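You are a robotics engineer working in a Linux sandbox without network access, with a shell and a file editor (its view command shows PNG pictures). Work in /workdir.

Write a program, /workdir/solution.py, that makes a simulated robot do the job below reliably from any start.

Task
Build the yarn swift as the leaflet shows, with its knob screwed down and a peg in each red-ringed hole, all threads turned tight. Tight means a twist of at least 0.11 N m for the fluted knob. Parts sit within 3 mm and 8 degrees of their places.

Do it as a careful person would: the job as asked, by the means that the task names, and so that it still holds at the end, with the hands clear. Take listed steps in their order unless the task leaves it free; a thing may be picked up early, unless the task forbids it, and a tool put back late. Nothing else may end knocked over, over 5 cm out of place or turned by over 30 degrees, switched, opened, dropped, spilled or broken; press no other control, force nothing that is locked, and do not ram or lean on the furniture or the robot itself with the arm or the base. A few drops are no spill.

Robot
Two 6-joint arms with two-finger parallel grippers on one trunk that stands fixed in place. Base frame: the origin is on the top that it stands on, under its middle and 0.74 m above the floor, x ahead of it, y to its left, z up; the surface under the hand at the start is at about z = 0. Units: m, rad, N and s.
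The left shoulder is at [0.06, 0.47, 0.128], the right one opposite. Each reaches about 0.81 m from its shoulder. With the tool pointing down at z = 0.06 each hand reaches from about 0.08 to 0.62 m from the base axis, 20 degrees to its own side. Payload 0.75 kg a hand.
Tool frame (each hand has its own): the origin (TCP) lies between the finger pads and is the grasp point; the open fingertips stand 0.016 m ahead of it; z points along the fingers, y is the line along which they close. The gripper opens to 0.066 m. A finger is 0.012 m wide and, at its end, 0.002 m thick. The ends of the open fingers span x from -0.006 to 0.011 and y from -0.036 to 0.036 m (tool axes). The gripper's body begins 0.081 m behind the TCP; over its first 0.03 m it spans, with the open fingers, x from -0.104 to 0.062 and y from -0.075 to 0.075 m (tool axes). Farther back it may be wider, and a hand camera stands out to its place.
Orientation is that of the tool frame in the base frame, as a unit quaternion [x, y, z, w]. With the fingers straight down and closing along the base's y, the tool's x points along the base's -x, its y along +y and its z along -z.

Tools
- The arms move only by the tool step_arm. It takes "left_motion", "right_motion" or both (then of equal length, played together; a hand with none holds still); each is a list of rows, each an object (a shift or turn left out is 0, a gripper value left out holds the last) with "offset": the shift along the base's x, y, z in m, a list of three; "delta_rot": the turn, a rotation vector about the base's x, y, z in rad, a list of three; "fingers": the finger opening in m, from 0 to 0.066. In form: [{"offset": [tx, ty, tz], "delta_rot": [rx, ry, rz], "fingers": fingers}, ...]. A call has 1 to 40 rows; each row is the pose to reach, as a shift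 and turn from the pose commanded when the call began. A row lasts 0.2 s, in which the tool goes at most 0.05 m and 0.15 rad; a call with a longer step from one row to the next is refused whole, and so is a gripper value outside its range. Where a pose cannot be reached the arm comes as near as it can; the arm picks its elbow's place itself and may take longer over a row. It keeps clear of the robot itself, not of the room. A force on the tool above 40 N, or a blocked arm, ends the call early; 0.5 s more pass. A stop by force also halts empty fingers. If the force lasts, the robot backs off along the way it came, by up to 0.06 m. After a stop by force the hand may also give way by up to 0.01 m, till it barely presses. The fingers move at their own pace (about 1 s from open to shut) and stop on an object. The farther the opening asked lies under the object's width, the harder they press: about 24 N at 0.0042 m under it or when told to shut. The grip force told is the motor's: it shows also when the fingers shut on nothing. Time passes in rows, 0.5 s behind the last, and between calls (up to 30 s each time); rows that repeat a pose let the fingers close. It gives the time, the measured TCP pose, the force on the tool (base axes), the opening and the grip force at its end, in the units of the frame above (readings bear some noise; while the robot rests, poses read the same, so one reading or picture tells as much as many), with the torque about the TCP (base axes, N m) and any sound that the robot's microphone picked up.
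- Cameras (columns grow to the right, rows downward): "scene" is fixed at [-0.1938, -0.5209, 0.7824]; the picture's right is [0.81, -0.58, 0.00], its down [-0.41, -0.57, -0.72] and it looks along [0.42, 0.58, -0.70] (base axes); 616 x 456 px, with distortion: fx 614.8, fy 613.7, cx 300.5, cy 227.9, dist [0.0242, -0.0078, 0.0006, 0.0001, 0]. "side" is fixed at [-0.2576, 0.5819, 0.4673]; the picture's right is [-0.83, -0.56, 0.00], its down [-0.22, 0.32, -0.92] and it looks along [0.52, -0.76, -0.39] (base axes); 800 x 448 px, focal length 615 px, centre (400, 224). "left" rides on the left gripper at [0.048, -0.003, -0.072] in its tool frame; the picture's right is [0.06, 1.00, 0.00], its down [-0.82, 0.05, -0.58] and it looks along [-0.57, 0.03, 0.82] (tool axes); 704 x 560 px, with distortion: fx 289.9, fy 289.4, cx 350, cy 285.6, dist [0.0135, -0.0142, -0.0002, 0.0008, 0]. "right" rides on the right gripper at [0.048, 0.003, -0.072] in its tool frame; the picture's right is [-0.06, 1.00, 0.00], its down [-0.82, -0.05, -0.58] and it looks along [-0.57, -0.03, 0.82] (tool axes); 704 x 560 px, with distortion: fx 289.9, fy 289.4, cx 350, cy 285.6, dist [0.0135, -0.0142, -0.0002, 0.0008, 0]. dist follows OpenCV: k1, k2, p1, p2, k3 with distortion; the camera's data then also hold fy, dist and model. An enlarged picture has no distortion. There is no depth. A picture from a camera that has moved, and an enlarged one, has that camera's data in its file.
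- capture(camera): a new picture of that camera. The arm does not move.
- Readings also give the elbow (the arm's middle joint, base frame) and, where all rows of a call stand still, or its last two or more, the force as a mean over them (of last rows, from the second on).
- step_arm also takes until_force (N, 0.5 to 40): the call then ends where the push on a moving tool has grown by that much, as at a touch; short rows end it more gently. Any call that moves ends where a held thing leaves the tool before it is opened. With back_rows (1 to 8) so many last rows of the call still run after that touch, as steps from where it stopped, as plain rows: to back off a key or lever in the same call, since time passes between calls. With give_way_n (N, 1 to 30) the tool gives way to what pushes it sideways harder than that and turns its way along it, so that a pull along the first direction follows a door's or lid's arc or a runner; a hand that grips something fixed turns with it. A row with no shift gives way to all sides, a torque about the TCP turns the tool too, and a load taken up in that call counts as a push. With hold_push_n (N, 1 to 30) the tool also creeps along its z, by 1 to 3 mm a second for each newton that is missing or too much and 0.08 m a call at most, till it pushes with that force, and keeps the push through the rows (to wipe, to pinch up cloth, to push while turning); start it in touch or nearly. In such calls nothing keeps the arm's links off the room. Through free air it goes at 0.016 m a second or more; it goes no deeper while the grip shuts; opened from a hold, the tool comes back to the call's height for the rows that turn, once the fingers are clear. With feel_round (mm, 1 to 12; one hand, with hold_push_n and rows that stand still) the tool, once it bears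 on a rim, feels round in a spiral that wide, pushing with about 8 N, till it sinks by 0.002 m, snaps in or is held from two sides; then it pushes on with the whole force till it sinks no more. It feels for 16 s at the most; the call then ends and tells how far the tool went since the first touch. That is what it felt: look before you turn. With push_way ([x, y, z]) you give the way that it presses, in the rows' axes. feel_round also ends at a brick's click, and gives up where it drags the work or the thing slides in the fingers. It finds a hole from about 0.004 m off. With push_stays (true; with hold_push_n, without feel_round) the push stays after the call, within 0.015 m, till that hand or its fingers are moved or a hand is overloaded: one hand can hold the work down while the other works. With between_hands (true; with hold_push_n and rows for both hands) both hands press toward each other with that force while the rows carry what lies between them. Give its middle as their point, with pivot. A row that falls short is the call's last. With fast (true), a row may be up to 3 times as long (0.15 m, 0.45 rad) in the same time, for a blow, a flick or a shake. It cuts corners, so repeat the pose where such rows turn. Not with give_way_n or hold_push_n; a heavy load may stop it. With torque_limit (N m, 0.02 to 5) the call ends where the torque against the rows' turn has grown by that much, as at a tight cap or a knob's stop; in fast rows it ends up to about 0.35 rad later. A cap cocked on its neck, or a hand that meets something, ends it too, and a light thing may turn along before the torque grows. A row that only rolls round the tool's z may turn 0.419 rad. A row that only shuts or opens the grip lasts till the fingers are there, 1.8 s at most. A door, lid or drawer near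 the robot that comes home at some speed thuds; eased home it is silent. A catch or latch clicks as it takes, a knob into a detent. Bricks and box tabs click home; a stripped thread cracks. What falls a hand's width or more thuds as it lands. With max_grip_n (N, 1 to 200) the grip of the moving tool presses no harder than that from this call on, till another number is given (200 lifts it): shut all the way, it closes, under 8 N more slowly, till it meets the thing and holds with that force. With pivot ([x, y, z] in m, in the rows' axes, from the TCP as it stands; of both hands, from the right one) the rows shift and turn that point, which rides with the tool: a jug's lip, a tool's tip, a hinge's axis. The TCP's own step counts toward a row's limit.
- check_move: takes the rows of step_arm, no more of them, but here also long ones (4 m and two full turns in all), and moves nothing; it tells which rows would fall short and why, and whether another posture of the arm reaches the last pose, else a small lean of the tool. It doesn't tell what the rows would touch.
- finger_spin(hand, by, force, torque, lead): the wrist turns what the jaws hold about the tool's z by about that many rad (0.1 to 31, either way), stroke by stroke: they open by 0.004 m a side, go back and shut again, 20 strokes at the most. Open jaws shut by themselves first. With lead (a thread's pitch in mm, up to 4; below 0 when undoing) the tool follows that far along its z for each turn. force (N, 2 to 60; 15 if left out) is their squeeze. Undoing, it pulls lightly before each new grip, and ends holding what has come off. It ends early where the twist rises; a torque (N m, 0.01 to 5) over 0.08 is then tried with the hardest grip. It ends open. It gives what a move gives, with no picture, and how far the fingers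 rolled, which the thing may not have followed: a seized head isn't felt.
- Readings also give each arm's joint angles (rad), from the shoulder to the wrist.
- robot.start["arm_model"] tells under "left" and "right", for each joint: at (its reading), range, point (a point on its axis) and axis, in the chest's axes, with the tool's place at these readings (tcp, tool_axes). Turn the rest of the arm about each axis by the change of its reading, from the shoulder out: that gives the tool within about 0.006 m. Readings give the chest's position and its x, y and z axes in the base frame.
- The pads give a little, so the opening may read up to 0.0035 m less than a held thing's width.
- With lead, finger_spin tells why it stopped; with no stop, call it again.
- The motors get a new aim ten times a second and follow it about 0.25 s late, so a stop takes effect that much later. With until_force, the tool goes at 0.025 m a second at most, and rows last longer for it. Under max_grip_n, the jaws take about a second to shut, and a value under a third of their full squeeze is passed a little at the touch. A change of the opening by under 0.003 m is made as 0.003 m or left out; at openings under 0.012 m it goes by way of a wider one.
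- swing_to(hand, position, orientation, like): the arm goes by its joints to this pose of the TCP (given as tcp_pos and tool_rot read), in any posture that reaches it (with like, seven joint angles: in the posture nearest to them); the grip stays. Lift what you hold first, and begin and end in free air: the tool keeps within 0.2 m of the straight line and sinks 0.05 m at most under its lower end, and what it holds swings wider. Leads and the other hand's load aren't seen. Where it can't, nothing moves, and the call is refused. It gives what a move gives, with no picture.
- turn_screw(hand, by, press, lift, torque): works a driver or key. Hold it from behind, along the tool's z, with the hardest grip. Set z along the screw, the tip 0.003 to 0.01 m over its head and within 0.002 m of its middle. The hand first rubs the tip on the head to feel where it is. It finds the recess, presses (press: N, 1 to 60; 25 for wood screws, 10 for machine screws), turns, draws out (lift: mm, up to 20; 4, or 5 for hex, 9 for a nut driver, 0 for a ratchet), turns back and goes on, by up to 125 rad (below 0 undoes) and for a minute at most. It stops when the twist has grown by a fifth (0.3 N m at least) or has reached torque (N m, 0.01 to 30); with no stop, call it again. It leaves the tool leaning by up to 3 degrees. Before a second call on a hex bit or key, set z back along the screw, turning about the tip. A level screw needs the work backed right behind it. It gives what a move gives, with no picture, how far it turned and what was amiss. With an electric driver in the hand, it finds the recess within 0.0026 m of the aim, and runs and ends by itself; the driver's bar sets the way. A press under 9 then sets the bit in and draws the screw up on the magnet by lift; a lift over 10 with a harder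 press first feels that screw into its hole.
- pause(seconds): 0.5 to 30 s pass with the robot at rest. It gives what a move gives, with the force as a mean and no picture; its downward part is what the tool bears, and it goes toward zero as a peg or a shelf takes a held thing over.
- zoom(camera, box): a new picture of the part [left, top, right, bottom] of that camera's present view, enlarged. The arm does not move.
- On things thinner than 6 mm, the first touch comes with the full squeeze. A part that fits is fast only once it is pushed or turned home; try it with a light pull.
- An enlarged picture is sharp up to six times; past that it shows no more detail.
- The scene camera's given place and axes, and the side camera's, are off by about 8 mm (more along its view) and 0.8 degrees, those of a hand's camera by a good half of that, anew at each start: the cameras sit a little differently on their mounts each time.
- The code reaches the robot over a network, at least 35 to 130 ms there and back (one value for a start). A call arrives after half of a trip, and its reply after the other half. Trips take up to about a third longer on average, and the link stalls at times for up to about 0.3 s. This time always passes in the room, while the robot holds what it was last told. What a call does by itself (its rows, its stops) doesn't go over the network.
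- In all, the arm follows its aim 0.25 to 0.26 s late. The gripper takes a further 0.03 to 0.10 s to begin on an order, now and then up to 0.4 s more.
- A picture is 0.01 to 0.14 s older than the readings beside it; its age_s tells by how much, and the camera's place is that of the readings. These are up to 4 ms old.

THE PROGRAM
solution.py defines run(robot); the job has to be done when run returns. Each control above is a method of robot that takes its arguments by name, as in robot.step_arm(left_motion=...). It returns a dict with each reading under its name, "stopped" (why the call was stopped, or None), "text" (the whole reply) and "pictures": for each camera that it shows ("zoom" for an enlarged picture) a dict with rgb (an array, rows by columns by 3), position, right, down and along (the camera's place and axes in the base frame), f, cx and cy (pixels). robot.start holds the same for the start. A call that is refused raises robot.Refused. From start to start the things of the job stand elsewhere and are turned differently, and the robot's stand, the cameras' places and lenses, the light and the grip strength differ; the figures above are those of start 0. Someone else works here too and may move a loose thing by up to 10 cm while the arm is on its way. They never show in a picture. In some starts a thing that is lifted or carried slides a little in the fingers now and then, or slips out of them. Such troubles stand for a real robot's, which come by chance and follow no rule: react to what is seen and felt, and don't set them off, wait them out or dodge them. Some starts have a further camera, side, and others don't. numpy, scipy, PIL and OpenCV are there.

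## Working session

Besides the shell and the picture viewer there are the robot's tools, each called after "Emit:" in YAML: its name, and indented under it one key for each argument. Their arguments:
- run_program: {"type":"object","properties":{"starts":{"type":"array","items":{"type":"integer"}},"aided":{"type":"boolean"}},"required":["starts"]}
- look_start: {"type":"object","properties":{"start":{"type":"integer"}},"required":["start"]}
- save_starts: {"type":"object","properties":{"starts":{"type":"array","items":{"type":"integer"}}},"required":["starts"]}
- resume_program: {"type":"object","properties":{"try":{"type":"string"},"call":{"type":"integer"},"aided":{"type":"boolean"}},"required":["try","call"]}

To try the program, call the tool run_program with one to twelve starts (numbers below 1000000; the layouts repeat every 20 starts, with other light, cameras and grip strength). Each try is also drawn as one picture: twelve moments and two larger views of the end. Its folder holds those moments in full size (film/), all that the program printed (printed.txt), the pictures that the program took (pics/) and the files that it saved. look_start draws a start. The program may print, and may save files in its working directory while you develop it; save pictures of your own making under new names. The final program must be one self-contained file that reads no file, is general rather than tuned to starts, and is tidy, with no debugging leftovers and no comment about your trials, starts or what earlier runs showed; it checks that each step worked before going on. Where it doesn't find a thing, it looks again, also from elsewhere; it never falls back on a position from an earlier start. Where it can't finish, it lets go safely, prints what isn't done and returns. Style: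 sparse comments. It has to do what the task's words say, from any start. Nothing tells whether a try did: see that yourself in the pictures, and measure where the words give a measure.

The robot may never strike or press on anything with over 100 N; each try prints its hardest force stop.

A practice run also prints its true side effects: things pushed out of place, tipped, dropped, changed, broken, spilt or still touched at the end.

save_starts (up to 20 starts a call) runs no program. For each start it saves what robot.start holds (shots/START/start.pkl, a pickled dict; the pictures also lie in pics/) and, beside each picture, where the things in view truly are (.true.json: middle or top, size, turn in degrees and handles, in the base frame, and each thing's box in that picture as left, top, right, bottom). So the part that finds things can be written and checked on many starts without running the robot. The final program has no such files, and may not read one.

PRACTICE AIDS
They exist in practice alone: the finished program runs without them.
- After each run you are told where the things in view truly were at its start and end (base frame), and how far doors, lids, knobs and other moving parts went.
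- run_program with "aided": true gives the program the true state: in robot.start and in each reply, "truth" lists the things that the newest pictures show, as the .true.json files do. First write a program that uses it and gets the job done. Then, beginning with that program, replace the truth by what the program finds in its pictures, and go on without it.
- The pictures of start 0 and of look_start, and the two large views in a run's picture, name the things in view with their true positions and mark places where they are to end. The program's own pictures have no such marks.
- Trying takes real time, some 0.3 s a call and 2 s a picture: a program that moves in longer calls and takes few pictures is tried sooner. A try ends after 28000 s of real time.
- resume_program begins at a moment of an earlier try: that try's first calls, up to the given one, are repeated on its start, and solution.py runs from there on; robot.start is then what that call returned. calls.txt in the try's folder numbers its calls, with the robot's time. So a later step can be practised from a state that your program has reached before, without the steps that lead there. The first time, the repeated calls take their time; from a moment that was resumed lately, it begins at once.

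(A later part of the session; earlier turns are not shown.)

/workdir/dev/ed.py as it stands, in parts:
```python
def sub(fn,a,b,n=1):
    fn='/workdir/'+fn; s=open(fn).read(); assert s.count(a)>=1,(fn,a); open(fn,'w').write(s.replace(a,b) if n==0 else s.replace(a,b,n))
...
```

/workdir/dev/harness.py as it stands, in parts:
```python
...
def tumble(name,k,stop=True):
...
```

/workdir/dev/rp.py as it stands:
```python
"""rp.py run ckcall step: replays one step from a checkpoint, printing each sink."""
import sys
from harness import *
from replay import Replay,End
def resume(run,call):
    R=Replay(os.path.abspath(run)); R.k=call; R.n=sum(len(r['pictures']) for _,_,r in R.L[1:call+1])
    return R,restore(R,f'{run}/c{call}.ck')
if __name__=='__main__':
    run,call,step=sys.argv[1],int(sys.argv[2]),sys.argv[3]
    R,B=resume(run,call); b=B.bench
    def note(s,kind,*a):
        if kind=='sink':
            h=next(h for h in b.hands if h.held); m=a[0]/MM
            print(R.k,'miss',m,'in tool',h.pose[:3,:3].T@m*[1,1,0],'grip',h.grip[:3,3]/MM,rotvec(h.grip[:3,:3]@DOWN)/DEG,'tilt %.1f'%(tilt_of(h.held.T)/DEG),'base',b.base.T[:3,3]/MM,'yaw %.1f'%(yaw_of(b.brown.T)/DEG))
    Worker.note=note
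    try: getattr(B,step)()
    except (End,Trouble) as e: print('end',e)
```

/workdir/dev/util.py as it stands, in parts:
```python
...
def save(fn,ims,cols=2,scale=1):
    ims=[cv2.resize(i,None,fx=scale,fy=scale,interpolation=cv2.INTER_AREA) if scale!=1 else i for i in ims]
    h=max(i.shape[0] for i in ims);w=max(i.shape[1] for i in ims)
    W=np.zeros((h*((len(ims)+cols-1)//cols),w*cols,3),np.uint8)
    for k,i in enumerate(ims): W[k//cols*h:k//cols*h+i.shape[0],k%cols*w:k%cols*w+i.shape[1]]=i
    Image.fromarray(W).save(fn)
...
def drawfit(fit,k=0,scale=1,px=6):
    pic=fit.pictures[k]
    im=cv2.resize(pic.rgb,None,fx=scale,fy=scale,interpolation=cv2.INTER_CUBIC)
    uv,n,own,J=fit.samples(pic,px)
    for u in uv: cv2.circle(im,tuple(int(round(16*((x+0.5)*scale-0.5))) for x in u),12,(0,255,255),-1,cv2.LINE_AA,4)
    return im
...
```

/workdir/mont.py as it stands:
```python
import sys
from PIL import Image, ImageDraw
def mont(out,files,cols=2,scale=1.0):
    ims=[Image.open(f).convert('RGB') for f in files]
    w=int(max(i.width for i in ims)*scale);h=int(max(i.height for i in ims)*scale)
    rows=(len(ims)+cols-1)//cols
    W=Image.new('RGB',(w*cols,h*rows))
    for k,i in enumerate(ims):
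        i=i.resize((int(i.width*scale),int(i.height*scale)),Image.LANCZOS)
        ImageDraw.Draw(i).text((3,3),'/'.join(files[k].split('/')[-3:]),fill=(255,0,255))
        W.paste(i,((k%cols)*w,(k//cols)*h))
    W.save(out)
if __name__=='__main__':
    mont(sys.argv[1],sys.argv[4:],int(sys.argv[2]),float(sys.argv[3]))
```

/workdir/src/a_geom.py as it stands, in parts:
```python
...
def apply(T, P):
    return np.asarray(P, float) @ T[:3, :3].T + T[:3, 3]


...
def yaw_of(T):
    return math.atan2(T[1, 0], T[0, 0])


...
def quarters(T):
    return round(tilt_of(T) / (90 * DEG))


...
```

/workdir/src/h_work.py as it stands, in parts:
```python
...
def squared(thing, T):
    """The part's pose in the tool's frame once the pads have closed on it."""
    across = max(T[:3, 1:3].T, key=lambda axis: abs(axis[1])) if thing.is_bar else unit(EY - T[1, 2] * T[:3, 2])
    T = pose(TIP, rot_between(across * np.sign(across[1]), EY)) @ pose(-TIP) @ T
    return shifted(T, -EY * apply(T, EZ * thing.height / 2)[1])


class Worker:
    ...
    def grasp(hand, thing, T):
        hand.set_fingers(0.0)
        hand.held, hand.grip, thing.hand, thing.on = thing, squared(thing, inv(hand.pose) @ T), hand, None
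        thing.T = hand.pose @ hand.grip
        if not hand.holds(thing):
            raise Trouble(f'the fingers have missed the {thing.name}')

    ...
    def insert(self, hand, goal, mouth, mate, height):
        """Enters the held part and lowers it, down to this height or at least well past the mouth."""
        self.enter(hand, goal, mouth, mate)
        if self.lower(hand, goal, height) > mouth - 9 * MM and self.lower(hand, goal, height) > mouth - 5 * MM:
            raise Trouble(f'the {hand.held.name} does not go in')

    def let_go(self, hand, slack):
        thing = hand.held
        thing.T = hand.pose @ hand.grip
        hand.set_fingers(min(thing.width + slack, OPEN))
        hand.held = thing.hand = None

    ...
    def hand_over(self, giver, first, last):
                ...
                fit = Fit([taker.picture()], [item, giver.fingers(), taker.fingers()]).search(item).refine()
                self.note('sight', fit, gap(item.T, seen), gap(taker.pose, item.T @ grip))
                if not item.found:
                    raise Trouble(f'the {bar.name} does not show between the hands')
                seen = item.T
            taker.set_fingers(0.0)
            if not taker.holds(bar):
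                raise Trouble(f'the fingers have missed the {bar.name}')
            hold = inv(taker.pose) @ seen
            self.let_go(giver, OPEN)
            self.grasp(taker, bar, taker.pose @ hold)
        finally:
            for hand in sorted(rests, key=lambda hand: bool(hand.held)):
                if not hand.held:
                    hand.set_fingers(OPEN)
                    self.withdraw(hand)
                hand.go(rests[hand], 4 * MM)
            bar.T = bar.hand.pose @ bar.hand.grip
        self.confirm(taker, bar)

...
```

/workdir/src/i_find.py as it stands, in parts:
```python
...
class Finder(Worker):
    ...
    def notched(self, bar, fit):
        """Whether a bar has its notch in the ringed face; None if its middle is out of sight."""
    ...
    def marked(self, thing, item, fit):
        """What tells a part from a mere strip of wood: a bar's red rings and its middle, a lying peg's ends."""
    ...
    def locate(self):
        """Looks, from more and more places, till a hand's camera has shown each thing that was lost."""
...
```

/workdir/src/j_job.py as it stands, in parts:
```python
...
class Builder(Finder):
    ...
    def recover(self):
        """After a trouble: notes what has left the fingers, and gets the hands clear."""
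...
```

View /tmp/m.png

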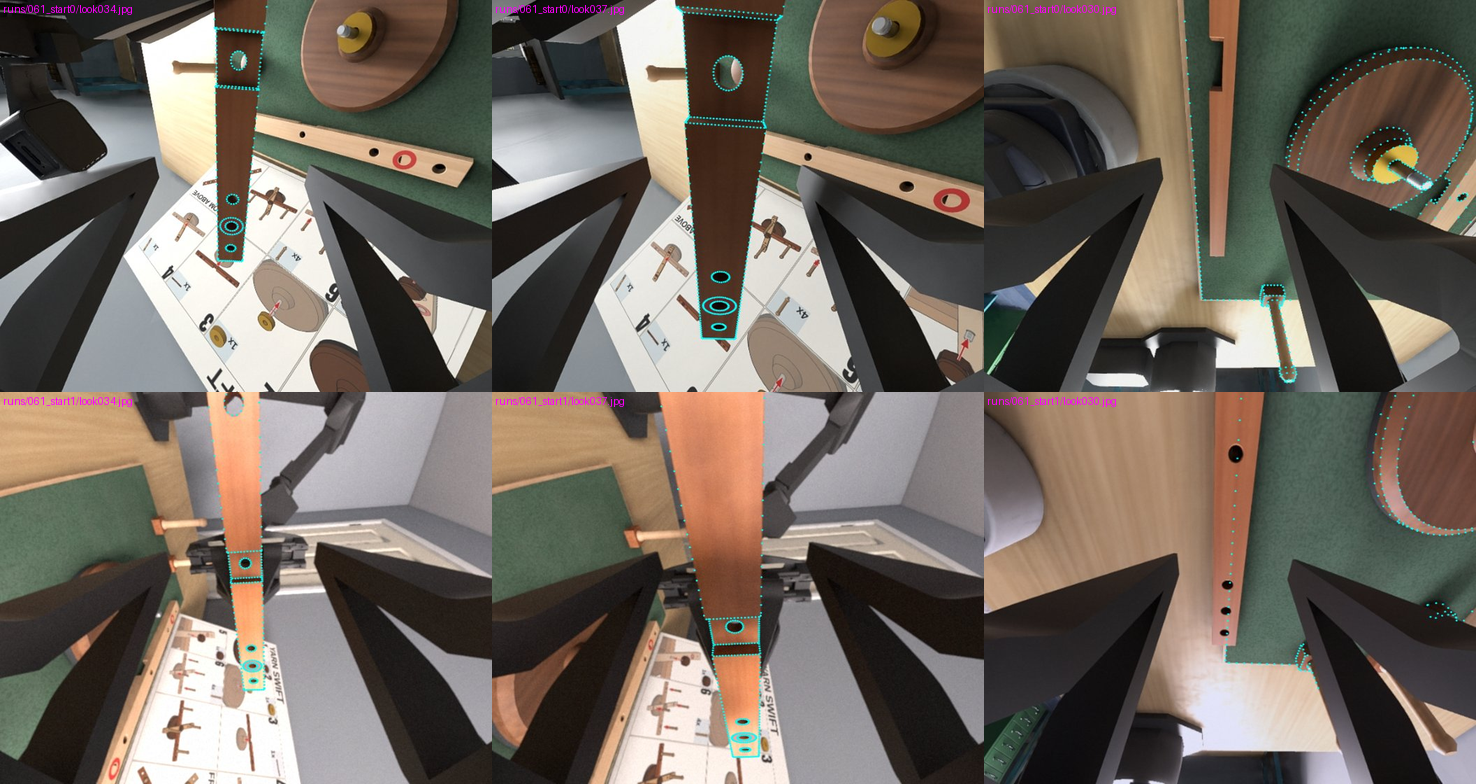

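View /workdir/runs/061_start1/film.png

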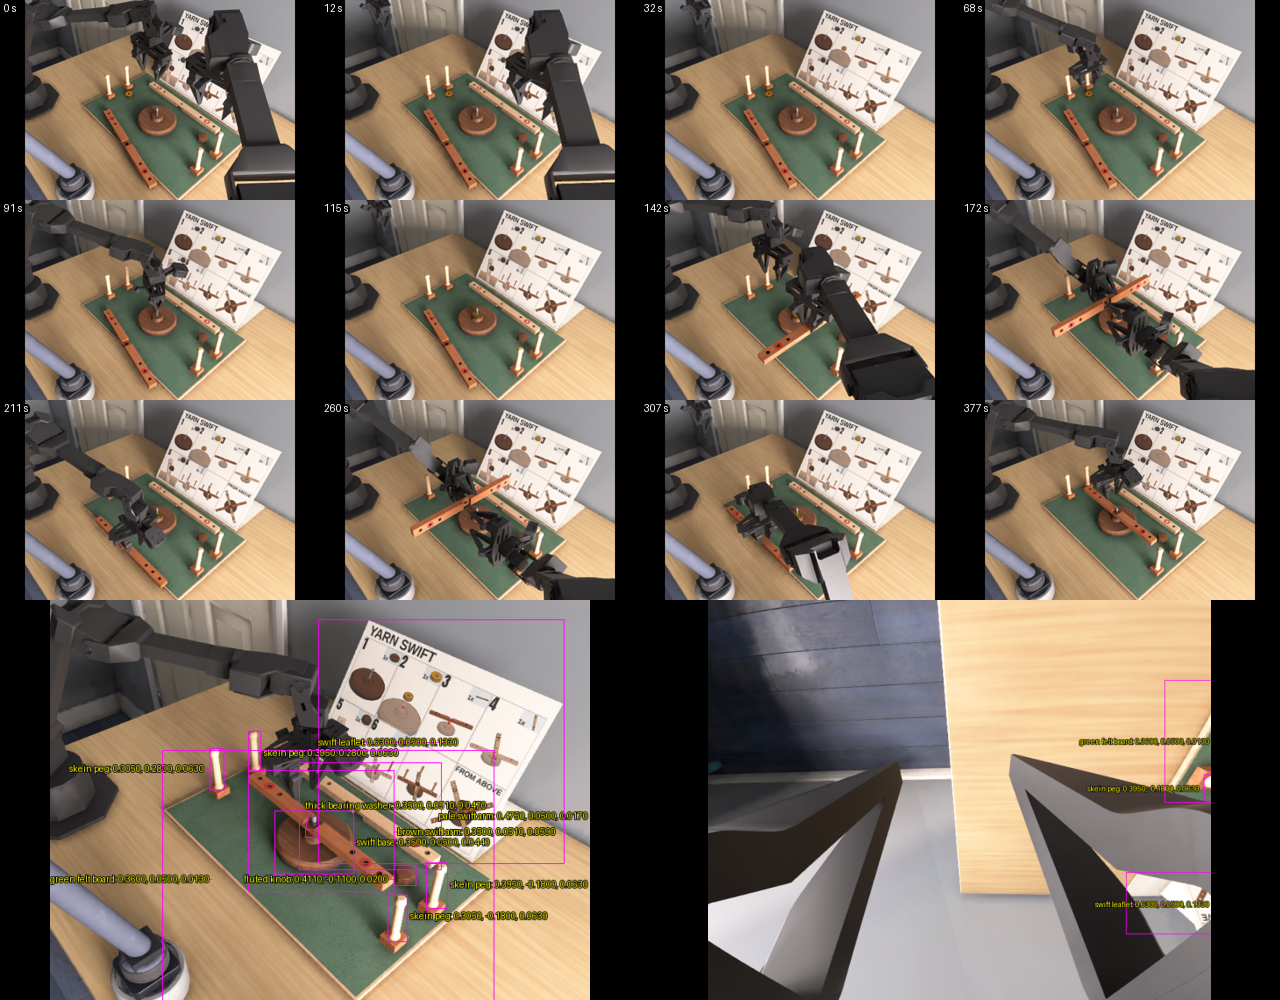

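```bash
cd /workdir && python - <<'E'
import sys; sys.path.insert(0,'dev')
from ed import *
sub('src/h_work.py','''            hold = inv(taker.pose) @ seen
            self.let_go(giver, OPEN)
            self.grasp(taker, bar, taker.pose @ hold)
''','''            giver.held, taker.held, bar.hand = None, bar, taker
            taker.grip = squared(bar, inv(taker.pose) @ seen)
''')
E
for r in 035_start128 035_start130 041_start173 041_start174 041_start175 048_start1036 059_start3010 059_start3011; do echo "$r $(grep pause runs/$r/calls.txt | cut -d' ' -f1 | tr '\n' ' ') of $(wc -l < runs/$r/calls.txt)"; done
cat > /tmp/inject.txt <<'E'
tumble('pale',2)
tumble('pale',1)
tumble('pale',2)
tumble('pale',1)
tumble('brown',2)
tumble('brown',1)
E
```

```text
035_start128 55  of 382
035_start130 55 59 62 76 89  of 103
041_start173 83 151  of 394
041_start174 57 155  of 423
041_start175 25  of 388
048_start1036 74  of 379
059_start3010 58 75  of 384
059_start3011 59 74  of 403
```

Emit:
run_program:
  starts: [3044,3033,3056,3047,3038,3042]

```text
start 3044: the program ran to its end; ended at 330 s after 150 calls; force stops 0; side effects: none; picture: runs/062_start3044/film.png
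truly, at the start (base frame, m): swift base middle [0.325, 0.074, 0.044], turned -88.0 degrees; thick bearing washer middle [0.255, 0.188, 0.013], turned 165.0 degrees; brown swift arm middle [0.236, -0.251, 0.008], turned 175.0 degrees; pale swift arm middle [0.242, -0.056, 0.017], turned -3.0 degrees; skein peg middle [0.292, -0.171, 0.063], turned -90.0 degrees; skein peg middle [0.291, 0.289, 0.063], turned -90.0 degrees; skein peg middle [0.202, -0.172, 0.063], turned -90.0 degrees; skein peg middle [0.201, 0.288, 0.063], turned -90.0 degrees; fluted knob middle [0.244, -0.132, 0.02], turned 98.0 degrees; swift leaflet middle [0.53, 0.05, 0.133], turned -90.0 degrees; green felt board middle [0.257, 0.059, 0.013], turned -90.0 degrees; blue felt board middle [0.35, -0.216, -0.151], turned -90.0 degrees
truly, at the end (base frame, m): swift base middle [0.288, 0.074, 0.044], turned -79.0 degrees; thick bearing washer middle [0.288, 0.074, 0.047], turned 150.0 degrees; brown swift arm middle [0.288, 0.075, 0.059], turned -121.0 degrees; pale swift arm middle [0.242, -0.056, 0.017], turned -3.0 degrees; skein peg middle [0.292, -0.171, 0.063], turned -90.0 degrees; skein peg middle [0.291, 0.289, 0.063], turned -90.0 degrees; skein peg middle [0.202, -0.172, 0.063], turned -90.0 degrees; skein peg middle [0.201, 0.288, 0.063], turned -90.0 degrees; fluted knob middle [0.244, -0.132, 0.02], turned 98.0 degrees; green felt board middle [0.257, 0.059, 0.013], turned -90.0 degrees; swift leaflet middle [0.53, 0.05, 0.133], turned -90.0 degrees; blue felt board middle [0.35, -0.216, -0.151], turned -90.0 degrees
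inject: tumble('brown',2)
draw [-40.   0.   0.]
washer l c4 t0 @34: 34 21 9 5 1 r-0 r-0
brown r c3 t0 @64: (sight L24 0.98/199 d[-4, -2, -3][0, 1, 1] e[4, 74, -1][1, 0, -2]) (sight L25 0.96/247 d[0, 0, -1][-1, 0, 0] e[0, 30, 1][1, 0, 0]) (sight L26 0.97/279 d[0, 0, 0][0, 0, 0] e[1, 0, 0][1, 0, 0]) (sight L27 0.96/281 d[0, 0, 0][0, 0, 0] e[1, -1, 1][0, 0, 0]) 14 2 0 ![tumbled L32] {bro l0.77 [94, 171, 25]}
brown l c0 t180 @108: (sight L37 0.92/265 d[4, 1, 3][1, -1, -1] e[-4, -72, -5][-1, 1, 1]) (sight L38 0.91/323 d[-1, 0, -1][0, 0, 0] e[0, -30, 1][0, 0, 0]) (sight L39 0.88/371 d[-1, 0, -1][0, 0, 0] e[1, 0, 1][0, 0, 0]) (sight L40 0.86/373 d[0, 0, 0][0, 0, 0] e[0, 1, 0][0, 0, 0]) 21 17 r0 r1
left: 7 calls 151

start 3033: the program ran to its end; ended at 430 s after 166 calls; force stops 0; side effects: none; picture: runs/062_start3033/film.png
truly, at the start (base frame, m): swift base middle [0.346, -0.023, 0.044], turned 8.0 degrees; thick bearing washer middle [0.412, 0.146, 0.013], turned -151.0 degrees; brown swift arm middle [0.235, 0.0, 0.017], turned -90.0 degrees; pale swift arm middle [0.475, 0.0, 0.017], turned -90.0 degrees; skein peg middle [0.395, -0.23, 0.063], turned -90.0 degrees; skein peg middle [0.395, 0.23, 0.063], turned -90.0 degrees; skein peg middle [0.305, -0.23, 0.063], turned -90.0 degrees; skein peg middle [0.305, 0.23, 0.063], turned -90.0 degrees; fluted knob middle [0.359, -0.145, 0.02], turned 158.0 degrees; green felt board middle [0.36, 0.0, 0.013], turned -90.0 degrees; swift leaflet middle [0.63, -0.02, 0.133], turned -90.0 degrees
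truly, at the end (base frame, m): swift base middle [0.346, -0.023, 0.044], turned 8.0 degrees; thick bearing washer middle [0.346, -0.022, 0.047], turned 174.0 degrees; brown swift arm middle [0.346, -0.023, 0.059], turned -74.0 degrees; pale swift arm middle [0.197, -0.027, 0.022], turned 90.0 degrees; skein peg middle [0.395, -0.23, 0.063], turned -90.0 degrees; skein peg middle [0.395, 0.23, 0.063], turned -90.0 degrees; skein peg middle [0.305, -0.23, 0.063], turned -90.0 degrees; skein peg middle [0.305, 0.23, 0.063], turned -90.0 degrees; fluted knob middle [0.359, -0.145, 0.02], turned 158.0 degrees
inject: tumble('pale',1)
washer l c5 t10 @16: 33 20 9 4 1 r-0 r-0
brown r c8 t10 @46: 27 24 19 17 r0 r0
pale l c3 t20 @75: (sight L31 0.94/243 d[-1, -3, 0][0, 1, 0] e[2, -47, 46][0, 0, 0]) (sight L32 0.97/247 d[0, 2, -3][0, -1, -1] e[2, -22, 27][1, 1, 1]) (sight L33 0.94/293 d[0, 0, -1][0, 0, 0] e[0, -1, 1][0, 0, 0]) (sight L34 0.91/295 d[0, 0, 0][0, 0, 0] e[-1, 1, -1][0, 0, 0]) 16 4 1 0 ![tumbled L40] {pal F0.61 [539, 61, 17]} {pal l0.66 [533, 8, 22]} ![the pale bar is out of reach L42] ![the pale bar is out of reach L42] ![the pale bar is out of reach L46] ![the pale bar is out of reach L50] ![the pale bar is out of reach L54] ![Not done: pale bar across the brown one L54] ![Not done: knob on the thread L54] ![Not done: knob turned tight L54] ![Not done: a peg in a red-ringed hole L54] ![Not done: a peg in a red-ringed hole L54] ![Not done: a peg in a red-ringed hole L54] ![Not done: a peg in a red-ringed hole L54]
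left: 7 calls 167

start 3056: the program ran to its end; ended at 437 s after 196 calls; force stops 0; side effects: none; picture: runs/062_start3056/film.png
truly, at the start (base frame, m): swift base middle [0.361, -0.042, 0.044], turned -74.0 degrees; thick bearing washer middle [0.284, 0.082, 0.013], turned -122.0 degrees; brown swift arm middle [0.133, -0.104, 0.016], turned -73.0 degrees; pale swift arm middle [0.4, 0.269, 0.017], turned 91.0 degrees; skein peg middle [0.344, -0.177, 0.063], turned -89.0 degrees; skein peg middle [0.336, 0.282, 0.063], turned -89.0 degrees; skein peg middle [0.254, -0.179, 0.063], turned -89.0 degrees; skein peg middle [0.246, 0.281, 0.063], turned -89.0 degrees; fluted knob middle [0.421, -0.168, 0.02], turned -57.0 degrees; door lever middle [0.722, 0.762, 0.281], turned to -0.0 degrees (shut 0.0, open 40.0)
truly, at the end (base frame, m): swift base middle [0.348, -0.024, 0.044], turned -66.0 degrees; thick bearing washer middle [0.347, -0.024, 0.047], turned -98.0 degrees; brown swift arm middle [0.348, -0.024, 0.059], turned -135.0 degrees; pale swift arm middle [0.348, -0.024, 0.059], turned 135.0 degrees; skein peg middle [0.344, -0.177, 0.063], turned -89.0 degrees; skein peg middle [0.336, 0.283, 0.063], turned -89.0 degrees; skein peg middle [0.254, -0.179, 0.063], turned -89.0 degrees; skein peg middle [0.246, 0.281, 0.063], turned -89.0 degrees; fluted knob middle [0.421, -0.168, 0.02], turned -57.0 degrees; green felt board middle [0.305, 0.052, 0.013], turned -89.0 degrees; swift leaflet middle [0.58, 0.05, 0.133], turned -90.0 degrees
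truly, parts that move: door lever turns from 0 (shut) to 40 (open) degrees: -0 at the start, -0 to -0 on the way, -0 at the end
inject: tumble('pale',2)
draw [-20.  20.   0.]
washer l c5 t10 @30: 35 34 25 13 9 4 1 r-0 r-0
brown r c4 t0 @69: <slid [1, 0, 4] [1, 4, 0] L27> 25 20 15 r0 r0
pale l c1 t10 @101: (sight L37 0.93/266 d[1, 0, 0][1, 0, 0] e[-2, -71, -4][-1, 0, 1]) (sight L38 0.91/326 d[0, 0, 0][0, 0, 0] e[1, -29, 1][0, 0, 0]) (sight L39 0.82/370 d[0, 0, 0][0, 0, 0] e[0, 0, 0][0, 0, 0]) (sight L40 0.81/370 d[0, 0, 0][0, 0, 0] e[0, 1, -1][0, 0, 0]) 15 2 1 ![tumbled L45] {pal r0.67 [142, 50, 25]}
pale l c0 t180 @145: (sight L50 0.89/216 d[2, -1, 1][0, 0, 0] e[-3, -69, -3][0, 0, 0]) (sight L51 0.94/263 d[-1, 0, -1][0, 0, 0] e[2, -30, 0][0, 0, 0]) (sight L52 0.90/306 d[0, 0, -1][0, 0, 0] e[1, 0, 1][0, 0, 0]) (sight L53 0.88/307 d[0, 0, 0][0, 0, 0] e[0, 1, 1][0, 0, 0]) <slid [0, 0, 3] [0, 1, 0] L54> <slid [1, 0, 3] [0, 4, 0] L57> 17 12 7 r-0 r0
left: 6 calls 197

start 3047: the program ran to its end; ended at 406 s after 181 calls; force stops 0; side effects: none; picture: runs/062_start3047/film.png
truly, at the start (base frame, m): swift base middle [0.35, 0.05, 0.044], turned -90.0 degrees; thick bearing washer middle [0.368, 0.216, 0.013], turned -143.0 degrees; brown swift arm middle [0.219, -0.117, 0.017], turned 88.0 degrees; pale swift arm middle [0.474, -0.093, 0.017], turned -95.0 degrees; skein peg middle [0.395, -0.18, 0.063], turned -90.0 degrees; skein peg middle [0.395, 0.28, 0.063], turned -90.0 degrees; skein peg middle [0.305, -0.18, 0.063], turned -90.0 degrees; skein peg middle [0.305, 0.28, 0.063], turned -90.0 degrees; fluted knob middle [0.407, -0.075, 0.02], turned 100.0 degrees; green felt board middle [0.36, 0.05, 0.013], turned -90.0 degrees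; swift leaflet middle [0.63, 0.05, 0.133], turned -90.0 degrees
truly, at the end (base frame, m): swift base middle [0.35, 0.05, 0.044], turned -90.0 degrees; thick bearing washer middle [0.35, 0.05, 0.047], turned 171.0 degrees; brown swift arm middle [0.35, 0.05, 0.059], turned 91.0 degrees; pale swift arm middle [0.35, 0.05, 0.059], turned 1.0 degrees; skein peg middle [0.395, -0.18, 0.063], turned -90.0 degrees; skein peg middle [0.395, 0.28, 0.063], turned -90.0 degrees; skein peg middle [0.305, -0.18, 0.063], turned -90.0 degrees; skein peg middle [0.305, 0.28, 0.063], turned -90.0 degrees; fluted knob middle [0.407, -0.075, 0.02], turned 100.0 degrees; green felt board middle [0.36, 0.05, 0.013], turned -90.0 degrees; swift leaflet middle [0.63, 0.05, 0.133], turned -90.0 degrees
inject: tumble('pale',2)
washer l c4 t0 @19: ![the washer is not where it was L8] {was l0.78 [320, 179, 9]}
washer l c4 t0 @29: 35 32 21 10 4 1 r-0 r-0
brown l c9 t20 @66: 25 21 17 r0 r0
pale r c1 t0 @91: (sight L37 0.92/269 d[-1, -1, 0][-1, 0, 1] e[0, 71, -2][1, 1, -1]) (sight L38 0.88/370 d[0, 1, 0][0, 0, 0] e[1, 29, -1][0, 0, 0]) (sight L39 0.81/496 d[0, 0, 0][0, 0, 0] e[-1, 1, 1][0, 0, 0]) (sight L40 0.76/496 d[0, 0, 0][0, 0, 0] e[0, 0, 0][0, 0, 0]) 15 3 -1 ![tumbled L45] {pal l0.57 [202, -3, 24]}
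pale r c0 t180 @134: (sight L50 0.92/206 d[1, -2, 0][-1, 0, 1] e[0, 72, -3][1, 0, -1]) (sight L51 0.93/253 d[-1, 0, -1][0, 0, 0] e[0, 31, 2][0, 0, 0]) (sight L52 0.90/294 d[0, 0, -1][0, 0, 0] e[0, -1, 0][0, 0, 0]) (sight L53 0.92/294 d[0, 0, 0][0, 0, 0] e[0, 0, 0][0, 0, 0]) 17 13 8 r-1 r-0
left: 6 calls 182

start 3038: the program ran to its end; ended at 342 s after 145 calls; force stops 0; side effects: none; picture: runs/062_start3038/film.png
truly, at the start (base frame, m): swift base middle [0.292, 0.053, 0.044], turned -92.0 degrees; thick bearing washer middle [0.298, 0.243, 0.013], turned 38.0 degrees; brown swift arm middle [0.17, 0.032, 0.017], turned 84.0 degrees; pale swift arm middle [0.423, 0.106, 0.017], turned -99.0 degrees; skein peg middle [0.33, -0.178, 0.063], turned -92.0 degrees; skein peg middle [0.343, 0.281, 0.063], turned -92.0 degrees; skein peg middle [0.24, -0.176, 0.063], turned -92.0 degrees; skein peg middle [0.253, 0.284, 0.063], turned -92.0 degrees; fluted knob middle [0.405, -0.161, 0.02], turned 99.0 degrees; green felt board middle [0.302, 0.052, 0.013], turned -92.0 degrees; swift leaflet middle [0.58, 0.05, 0.133], turned -90.0 degrees
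truly, at the end (base frame, m): swift base middle [0.292, 0.053, 0.044], turned -92.0 degrees; thick bearing washer middle [0.292, 0.052, 0.047], turned 53.0 degrees; brown swift arm middle [0.292, 0.053, 0.059], turned 75.0 degrees; pale swift arm middle [0.423, 0.106, 0.017], turned -99.0 degrees; skein peg middle [0.33, -0.178, 0.063], turned -92.0 degrees; skein peg middle [0.343, 0.281, 0.063], turned -92.0 degrees; skein peg middle [0.24, -0.176, 0.063], turned -92.0 degrees; skein peg middle [0.253, 0.284, 0.063], turned -92.0 degrees; fluted knob middle [0.405, -0.161, 0.02], turned 99.0 degrees; green felt board middle [0.302, 0.052, 0.013], turned -92.0 degrees; swift leaflet middle [0.58, 0.05, 0.133], turned -90.0 degrees
inject: tumble('brown',1)
{was F0.42 [249, -149, 9]} {was F0.39 [250, -149, 9]}
washer l c5 t10 @21: 33 21 9 4 1 r0 r0
brown r c0 t0 @52: (sight L21 0.79/191 d[0, -2, -6][2, 1, -1] e[1, 52, 53][-2, -1, 1]) (sight L22 0.83/467 d[0, 2, 2][-2, -1, 1] e[2, 19, 22][2, 0, -1]) (sight L23 0.82/390 d[1, -2, -3][2, -1, 0] e[-3, 1, 1][-1, 1, -1]) (sight L24 0.87/446 d[0, 1, 2][-2, 1, 0] e[1, -1, -1][1, -1, 1]) 15 5 2 2 ![tumbled L30] {bro l0.60 [149, 0, 26]}
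brown r c1 t90 @98: (sight L35 0.77/287 d[2, -1, -7][-1, -1, 0] e[-1, 49, 52][1, 1, 0]) (sight L36 0.72/377 d[0, 0, 0][0, 0, 0] e[-1, 22, 22][0, 0, 0]) (sight L37 0.68/497 d[0, 0, 0][0, 0, 0] e[0, -1, 2][0, 0, 0]) (sight L38 0.74/510 d[0, 0, 0][0, 0, 0] e[-1, -1, -1][0, 0, 0]) 25 20 17 r-0 r0
left: 7 calls 146

start 3042: the program ran to its end; ended at 416 s after 172 calls; force stops 0; side effects: none; picture: runs/062_start3042/film.png
truly, at the start (base frame, m): swift base middle [0.35, 0.0, 0.044], turned -90.0 degrees; thick bearing washer middle [0.345, 0.183, 0.013], turned -17.0 degrees; brown swift arm middle [0.235, 0.0, 0.017], turned -90.0 degrees; pale swift arm middle [0.475, 0.0, 0.017], turned -90.0 degrees; skein peg middle [0.395, -0.23, 0.063], turned -90.0 degrees; skein peg middle [0.395, 0.23, 0.063], turned -90.0 degrees; skein peg middle [0.305, -0.23, 0.063], turned -90.0 degrees; skein peg middle [0.305, 0.23, 0.063], turned -90.0 degrees; fluted knob middle [0.39, -0.108, 0.02], turned -112.0 degrees; green felt board middle [0.36, 0.0, 0.013], turned -90.0 degrees; swift leaflet middle [0.63, 0.0, 0.133], turned -90.0 degrees
truly, at the end (base frame, m): swift base middle [0.35, 0.0, 0.044], turned -90.0 degrees; thick bearing washer middle [0.35, 0.0, 0.047], turned -112.0 degrees; brown swift arm middle [0.35, 0.0, 0.059], turned -105.0 degrees; pale swift arm middle [0.173, 0.027, 0.008], turned 90.0 degrees; skein peg middle [0.395, -0.23, 0.063], turned -90.0 degrees; skein peg middle [0.395, 0.23, 0.063], turned -90.0 degrees; skein peg middle [0.305, -0.23, 0.063], turned -90.0 degrees; skein peg middle [0.305, 0.23, 0.063], turned -90.0 degrees; fluted knob middle [0.39, -0.108, 0.02], turned -112.0 degrees
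inject: tumble('pale',1)
washer l c6 t20 @21: 34 31 19 7 3 1 r-0 r-0
brown r c4 t10 @53: 25 20 14 r-0 r-0
pale r c2 t20 @85: (sight L32 0.94/211 d[-1, 0, -2][0, 0, 1] e[2, 50, 50][0, 0, 0]) (sight L33 0.94/244 d[0, 0, -1][0, 0, 0] e[-1, 22, 21][0, 1, 0]) (sight L34 0.86/273 d[0, 0, 0][0, 0, 0] e[1, -1, 2][0, 0, 0]) (sight L35 0.95/371 d[0, 0, 0][0, 0, 0] e[-1, 0, -3][0, 0, 0]) 16 4 0 ![tumbled L40] {pal F0.67 [170, 25, 15]} ![the pale bar is out of reach L42] ![the pale bar is out of reach L42] ![the pale bar is out of reach L46] ![the pale bar is out of reach L50] ![the pale bar is out of reach L54] ![Not done: pale bar across the brown one L54] ![Not done: knob on the thread L54] ![Not done: knob turned tight L54] ![Not done: a peg in a red-ringed hole L54] ![Not done: a peg in a red-ringed hole L54] ![Not done: a peg in a red-ringed hole L54] ![Not done: a peg in a red-ringed hole L54]
left: 7 calls 173
```

```bash
cd /workdir && sed -n 36,46p runs/062_start3033/looks.txt | cut -c1-170; echo; sed -n 36,46p runs/062_start3042/looks.txt | cut -c1-170; ls runs/062_start3033/*.ck runs/062_start3042/*.ck; python mont.py /tmp/m.png 3 0.7 runs/062_start3033/look040.jpg runs/062_start3033/look041.jpg runs/062_start3033/look042.jpg runs/062_start3042/look040.jpg runs/062_start3042/look041.jpg runs/062_start3042/look042.jpg; cat dev/replay.py; cat dev/seekbench.py | head -40
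```

```text
look40 @115 r d=0.0mm 0.0deg bas:0.92/88 bro:0.43/21 ^pal:0.93/400
look41 @121 r d=0.1mm 0.1deg boa:0.53/78 bas:0.90/123 bro:0.94/62 peg:0.50/16
look42 @126 l d=0.4mm 0.2deg boa:1.00/40 bas:0.86/82 bro:0.91/66 pal:0.38/204
look43 @130 l d=0.5mm 0.2deg boa:0.90/91 bas:0.86/113 bro:0.76/139 pal:0.77/90 peg:0.68/50 peg:0.81/56
look44 @132 l d=0.8mm 0.1deg boa:0.77/167 bas:0.87/189 bro:0.83/174 pal:0.75/121 peg:0.65/56 peg:0.78/18
look45 @136 r d=0.8mm 0.2deg boa:0.78/93 bas:0.81/142 bro:0.90/173 pal:0.71/66 kno:0.74/42 peg:0.89/48 peg:0.80/54
look46 @138 r d=0.5mm 0.1deg boa:0.84/150 bas:0.84/193 bro:0.85/310 pal:0.78/111 kno:0.77/44 peg:0.82/56
look47 @143 l d=0.2mm 0.1deg boa:0.88/92 bas:0.75/110 bro:0.76/139 pal:0.74/146 peg:0.79/50 peg:0.84/57
look48 @145 l d=0.6mm 0.1deg boa:0.78/166 bas:0.81/190 bro:0.86/174 pal:0.74/121 peg:0.67/56 peg:0.78/18
look49 @149 r d=0.4mm 0.0deg boa:0.80/92 bas:0.82/140 bro:0.93/173 pal:0.68/66 kno:0.83/42 peg:0.94/47 peg:0.83/55
look50 @151 r d=0.6mm 0.1deg boa:0.84/152 bas:0.88/193 bro:0.89/309 pal:0.77/106 kno:0.82/44 peg:0.79/56

look40 @121 l d=0.0mm 0.0deg boa:0.94/17 bas:0.95/19 ^pal:0.81/381
look41 @127 l d=0.8mm 0.1deg boa:0.98/80 bas:0.96/114 bro:0.96/38 peg:0.70/27
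look42 @132 l d=0.2mm 0.3deg boa:0.98/182 bas:0.92/125 bro:0.88/158 pal:0.85/243 kno:0.94/18 peg:0.62/24 peg:0.86/21 peg:0.53/48
look43 @136 l d=0.8mm 0.2deg boa:0.78/101 bas:0.86/121 bro:0.88/168 peg:0.93/33 peg:0.89/54
look44 @138 l d=0.7mm 0.2deg boa:0.86/148 bas:0.80/196 bro:0.76/235 pal:0.79/68 peg:0.65/49
look45 @142 r d=0.7mm 0.1deg boa:0.79/115 bas:0.83/141 bro:0.87/171 kno:0.81/52 peg:0.87/48 peg:0.81/58
look46 @144 r d=0.6mm 0.2deg boa:0.98/188 bas:0.86/196 bro:0.82/195 pal:0.73/78 kno:0.82/52 peg:0.91/23 peg:0.57/51
look47 @149 l d=0.5mm 0.1deg boa:0.73/101 bas:0.84/120 bro:0.88/169 peg:0.93/32 peg:0.83/54
look48 @151 l d=0.3mm 0.2deg boa:0.93/148 bas:0.82/192 bro:0.78/237 pal:0.88/67 peg:0.67/48
look49 @155 r d=0.7mm 0.1deg boa:0.76/113 bas:0.84/139 bro:0.80/169 kno:0.74/52 peg:0.85/47 peg:0.76/56
look50 @157 r d=0.4mm 0.1deg boa:1.00/188 bas:0.85/193 bro:0.86/196 pal:0.78/79 kno:0.82/52 peg:0.91/23 peg:0.59/51
runs/062_start3033/c117.ck
runs/062_start3033/c126.ck
runs/062_start3033/c127.ck
runs/062_start3033/c138.ck
runs/062_start3033/c151.ck
runs/062_start3033/c16.ck
runs/062_start3033/c164.ck
runs/062_start3033/c46.ck
runs/062_start3033/c75.ck
runs/062_start3042/c123.ck
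runs/062_start3042/c132.ck
runs/062_start3042/c133.ck
runs/062_start3042/c144.ck
runs/062_start3042/c157.ck
runs/062_start3042/c170.ck
runs/062_start3042/c21.ck
runs/062_start3042/c53.ck
runs/062_start3042/c85.ck
"""Replays a logged run against solution.py, as long as the calls are the same."""
import sys,os; sys.path[:0]=['/workdir','/workdir/src','/workdir/dev']
from util import *
class End(BaseException): pass
class Replay:
    class Refused(Exception): pass
    def __init__(s,run):
        s.L=pickle.load(open(run+'/log.pkl','rb')); s.k=0
        fs=sorted(glob.glob(run+'/pics/*.png'),key=lambda f:int(os.path.basename(f).split('_')[0]))
        s.files=[f for f in fs if not os.path.basename(f).startswith('000')]; s.n=0
        s.start=s.L[0][2]
        for c,p in s.start['pictures'].items(): p['rgb']=np.array(Image.open(f'{run}/pics/000_{c}.png').convert('RGB'))
    def __getattr__(s,name):
        def f(**k):
            s.k+=1
            if s.k>=len(s.L) or s.L[s.k][0]!=name: raise End(f'call {s.k}: {name}')
            r=s.L[s.k][2]
            for c,p in r['pictures'].items(): p['rgb']=np.array(Image.open(s.files[s.n]).convert('RGB')); s.n+=1
            return r
        return f
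def replay(run):
    run=os.path.abspath(run); import solution
    os.makedirs('/tmp/replay',exist_ok=True); os.chdir('/tmp/replay')
    try: solution.run(Replay(run))
    except End as e: print('replay ended',e)
if __name__=='__main__': replay(sys.argv[1])
"""seekbench.py srcdir: seeks the loose parts in the stored pictures."""
import sys,pickle,json,multiprocessing; sys.path[:0]=[sys.argv[1]]
from j_job import *
import f_bench
from PIL import Image
def load(fn):
    d=json.load(open(fn[:-4]+'.json')); d['rgb']=np.array(Image.open(fn).convert('RGB')); return Picture(d)
f_bench.Hand=lambda *a:None
def one(rec):
    n,f,cam,its,ex=rec; B=Finder(None); b=B.bench; pic=load(f); pic.pose=cam
    order=[t for t in b.things]
    for t,(a,T,sup,shown) in zip(order,its): assert t.name==a; t.T=T; t.lost=False
    loose=[b.brown,b.pale,b.washer,b.knob]; true={t:(t.T,its[order.index(t)][3]) for t in loose}
    for t in loose: t.lost=True; t.T=None
    class H:
        held=None
        def fingers(s): return Item(fingers_shape(OPEN),ex[0],rides=True,unseen=True)
    B.seek(pic,H() if ex else None)
    return [(n,f[-13:-4],bool(ex),t.name,true[t][1],None if t.lost else round(norm((t.T-true[t][0])[:2,3])*1e3)) for t in loose]
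if __name__=='__main__':
    D=pickle.load(open('/workdir/dev/barset.pkl','rb'))
    with multiprocessing.Pool(2) as p: R=sum(p.map(one,D,8),[])
    for hand in (False,True):
        for name in ('brown bar','pale bar','washer','knob'):
            r=[x for x in R if x[2]==hand and x[3]==name]; vis=[x for x in r if x[4]>(100 if 'bar' in name else 30)]
            wrong=[(x[0],x[1],x[5]) for x in r if x[5] is not None and x[5]>20]
            print('hand' if hand else 'zoom',name,'in view',len(vis),'found',sum(x[5] is not None and x[5]<=20 for x in vis),'wrong',len(wrong),wrong[:6])
```

View /tmp/m.png

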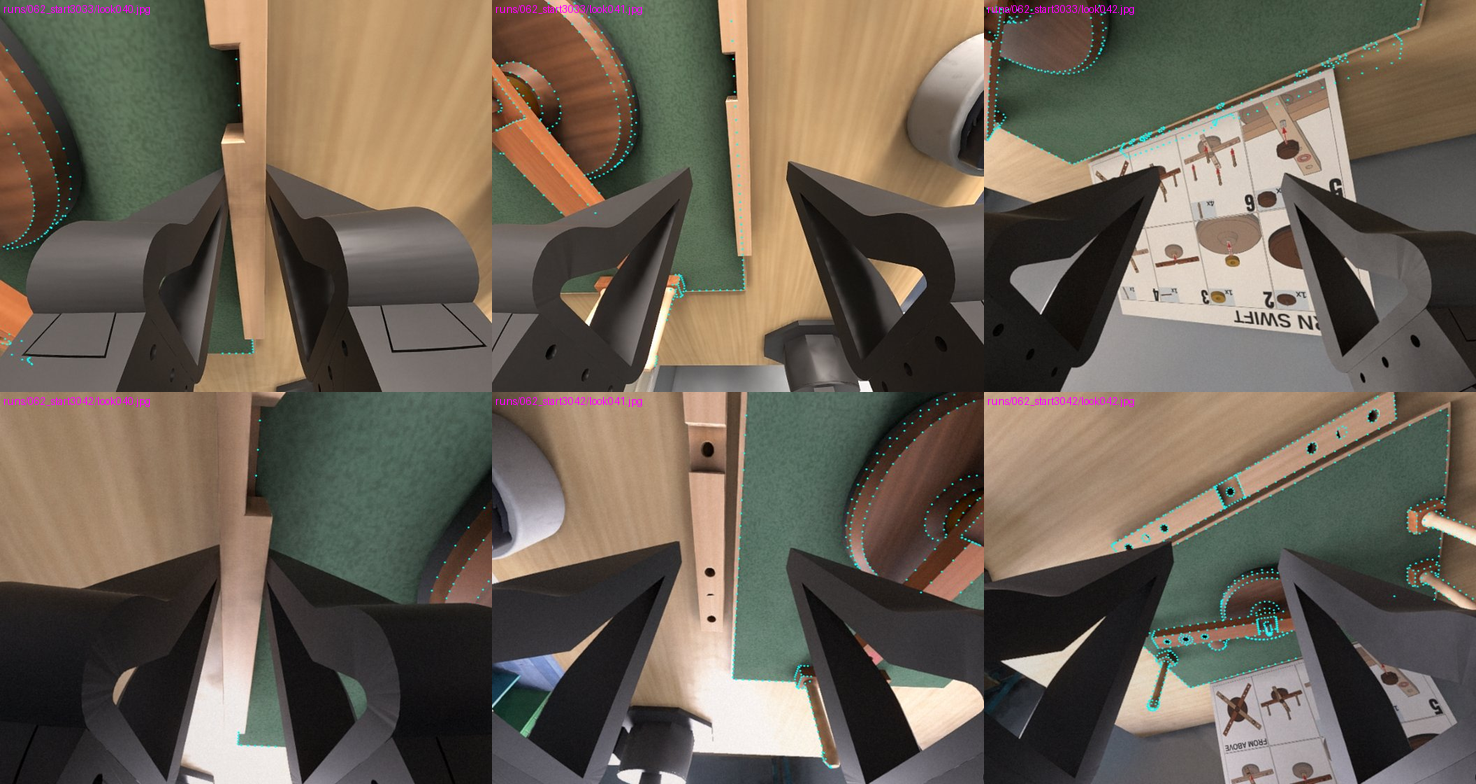

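```bash
cd /workdir && cat > dev/seekdbg.py <<'E'
"""seekdbg.py run ckcall: replays recover+locate, printing the verdicts; never accepts if a third argument is given."""
import sys
from rp import *
run,call=sys.argv[1],int(sys.argv[2])
R,B=resume(run,call); b=B.bench
old=Finder.judge; oldm=Finder.marked; oldr=Finder.resembles; last={}
def resembles(s,t,i,f):
    r=oldr(s,t,i,f); last.update(item=i,fit=f,res=r); return r
ims=[]
def judge(s,t,g,p,h):
    last.clear(); v=old(s,t,g,p,h); i=last.get('item')
    if i and i.support>0.5:
        print('  call',R.k,'q%d'%quarters(i.T),(apply(i.T,EZ*0.008)/MM).round(),'yaw %.0f'%(yaw_of(i.T)/DEG),'sup %.2f/%d'%(i.support,i.shown),'res',last['res'],'notch',s.notched(i,last['fit']),'marked',s.marked(t,i,last['fit']),'merit %.2f'%v[0],len(ims))
        ims.append(drawfit(last['fit']))
    return v
Finder.judge=judge; Finder.resembles=resembles
Worker.note=lambda s,k,*a: print(k,a[1] if k=='seek' else '')
try: B.recover(); B.locate()
except (End,Trouble) as e: print('end',e)
if ims: save('/tmp/m.png',ims[:12],4,0.6)
E
cd dev && python seekdbg.py ../runs/062_start3033 117
```

```text
seek 0.06843033509700176
  call 124 q0 [349. -12.  73.] yaw 105 sup 0.81/229 res False notch True marked True merit 0.00 0
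  call 124 q0 [349. -11.  74.] yaw 104 sup 0.81/229 res False notch True marked True merit 0.00 1
  call 124 q1 [193. -33.  13.] yaw 90 sup 0.75/163 res True notch False marked True merit 0.57 2
  call 124 q1 [200. -28.  21.] yaw -90 sup 0.72/171 res True notch False marked True merit 0.55 3
  call 124 q1 [530. -25.  15.] yaw -90 sup 0.74/183 res True notch False marked True merit 0.57 4
  call 124 q1 [530. -56.  17.] yaw -90 sup 0.62/181 res True notch False marked True merit 0.48 5
  call 124 q1 [531.  23.  15.] yaw -91 sup 0.71/188 res True notch False marked True merit 0.55 6
  call 124 q1 [529.  38.  24.] yaw 90 sup 0.68/265 res True notch False marked True merit 0.53 7
  call 124 q1 [531.  13.  23.] yaw 90 sup 0.51/210 res True notch False marked True merit 0.39 8
  call 124 q1 [530.  -0.  15.] yaw -90 sup 0.78/186 res True notch False marked True merit 0.59 9
  call 124 q1 [529.  61.  24.] yaw 89 sup 0.65/248 res True notch False marked True merit 0.50 10
  call 124 q1 [531.  61.  15.] yaw -90 sup 0.80/172 res True notch False marked True merit 0.61 11
  call 124 q1 [193. -78.  13.] yaw 90 sup 0.77/151 res True notch False marked True merit 0.58 12
  call 124 q2 [349. -13.  72.] yaw 105 sup 0.91/218 res True notch False marked False merit 0.00 13
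  call 124 q2 [349. -12.  73.] yaw 105 sup 0.91/219 res True notch False marked False merit 0.00 14
seek 0.6115555555555555
  call 126 q1 [520.   7.  27.] yaw 90 sup 0.69/256 res True notch False marked True merit 0.53 15
  call 126 q1 [527.   8.  18.] yaw -90 sup 0.86/206 res True notch False marked True merit 0.66 16
  call 126 q1 [521.  40.  26.] yaw 90 sup 0.70/267 res True notch False marked True merit 0.55 17
  call 126 q1 [528.  39.  17.] yaw -90 sup 0.82/200 res True notch False marked True merit 0.63 18
  call 126 q1 [521.  60.  26.] yaw 90 sup 0.71/289 res True notch False marked True merit 0.56 19
  call 126 q1 [527.  72.  18.] yaw -90 sup 0.79/219 res True notch False marked True merit 0.61 20
  call 126 q1 [520.  11.  14.] yaw 90 sup 0.67/249 res True notch None marked False merit 0.00 21
seek 0.6610536762881482
```

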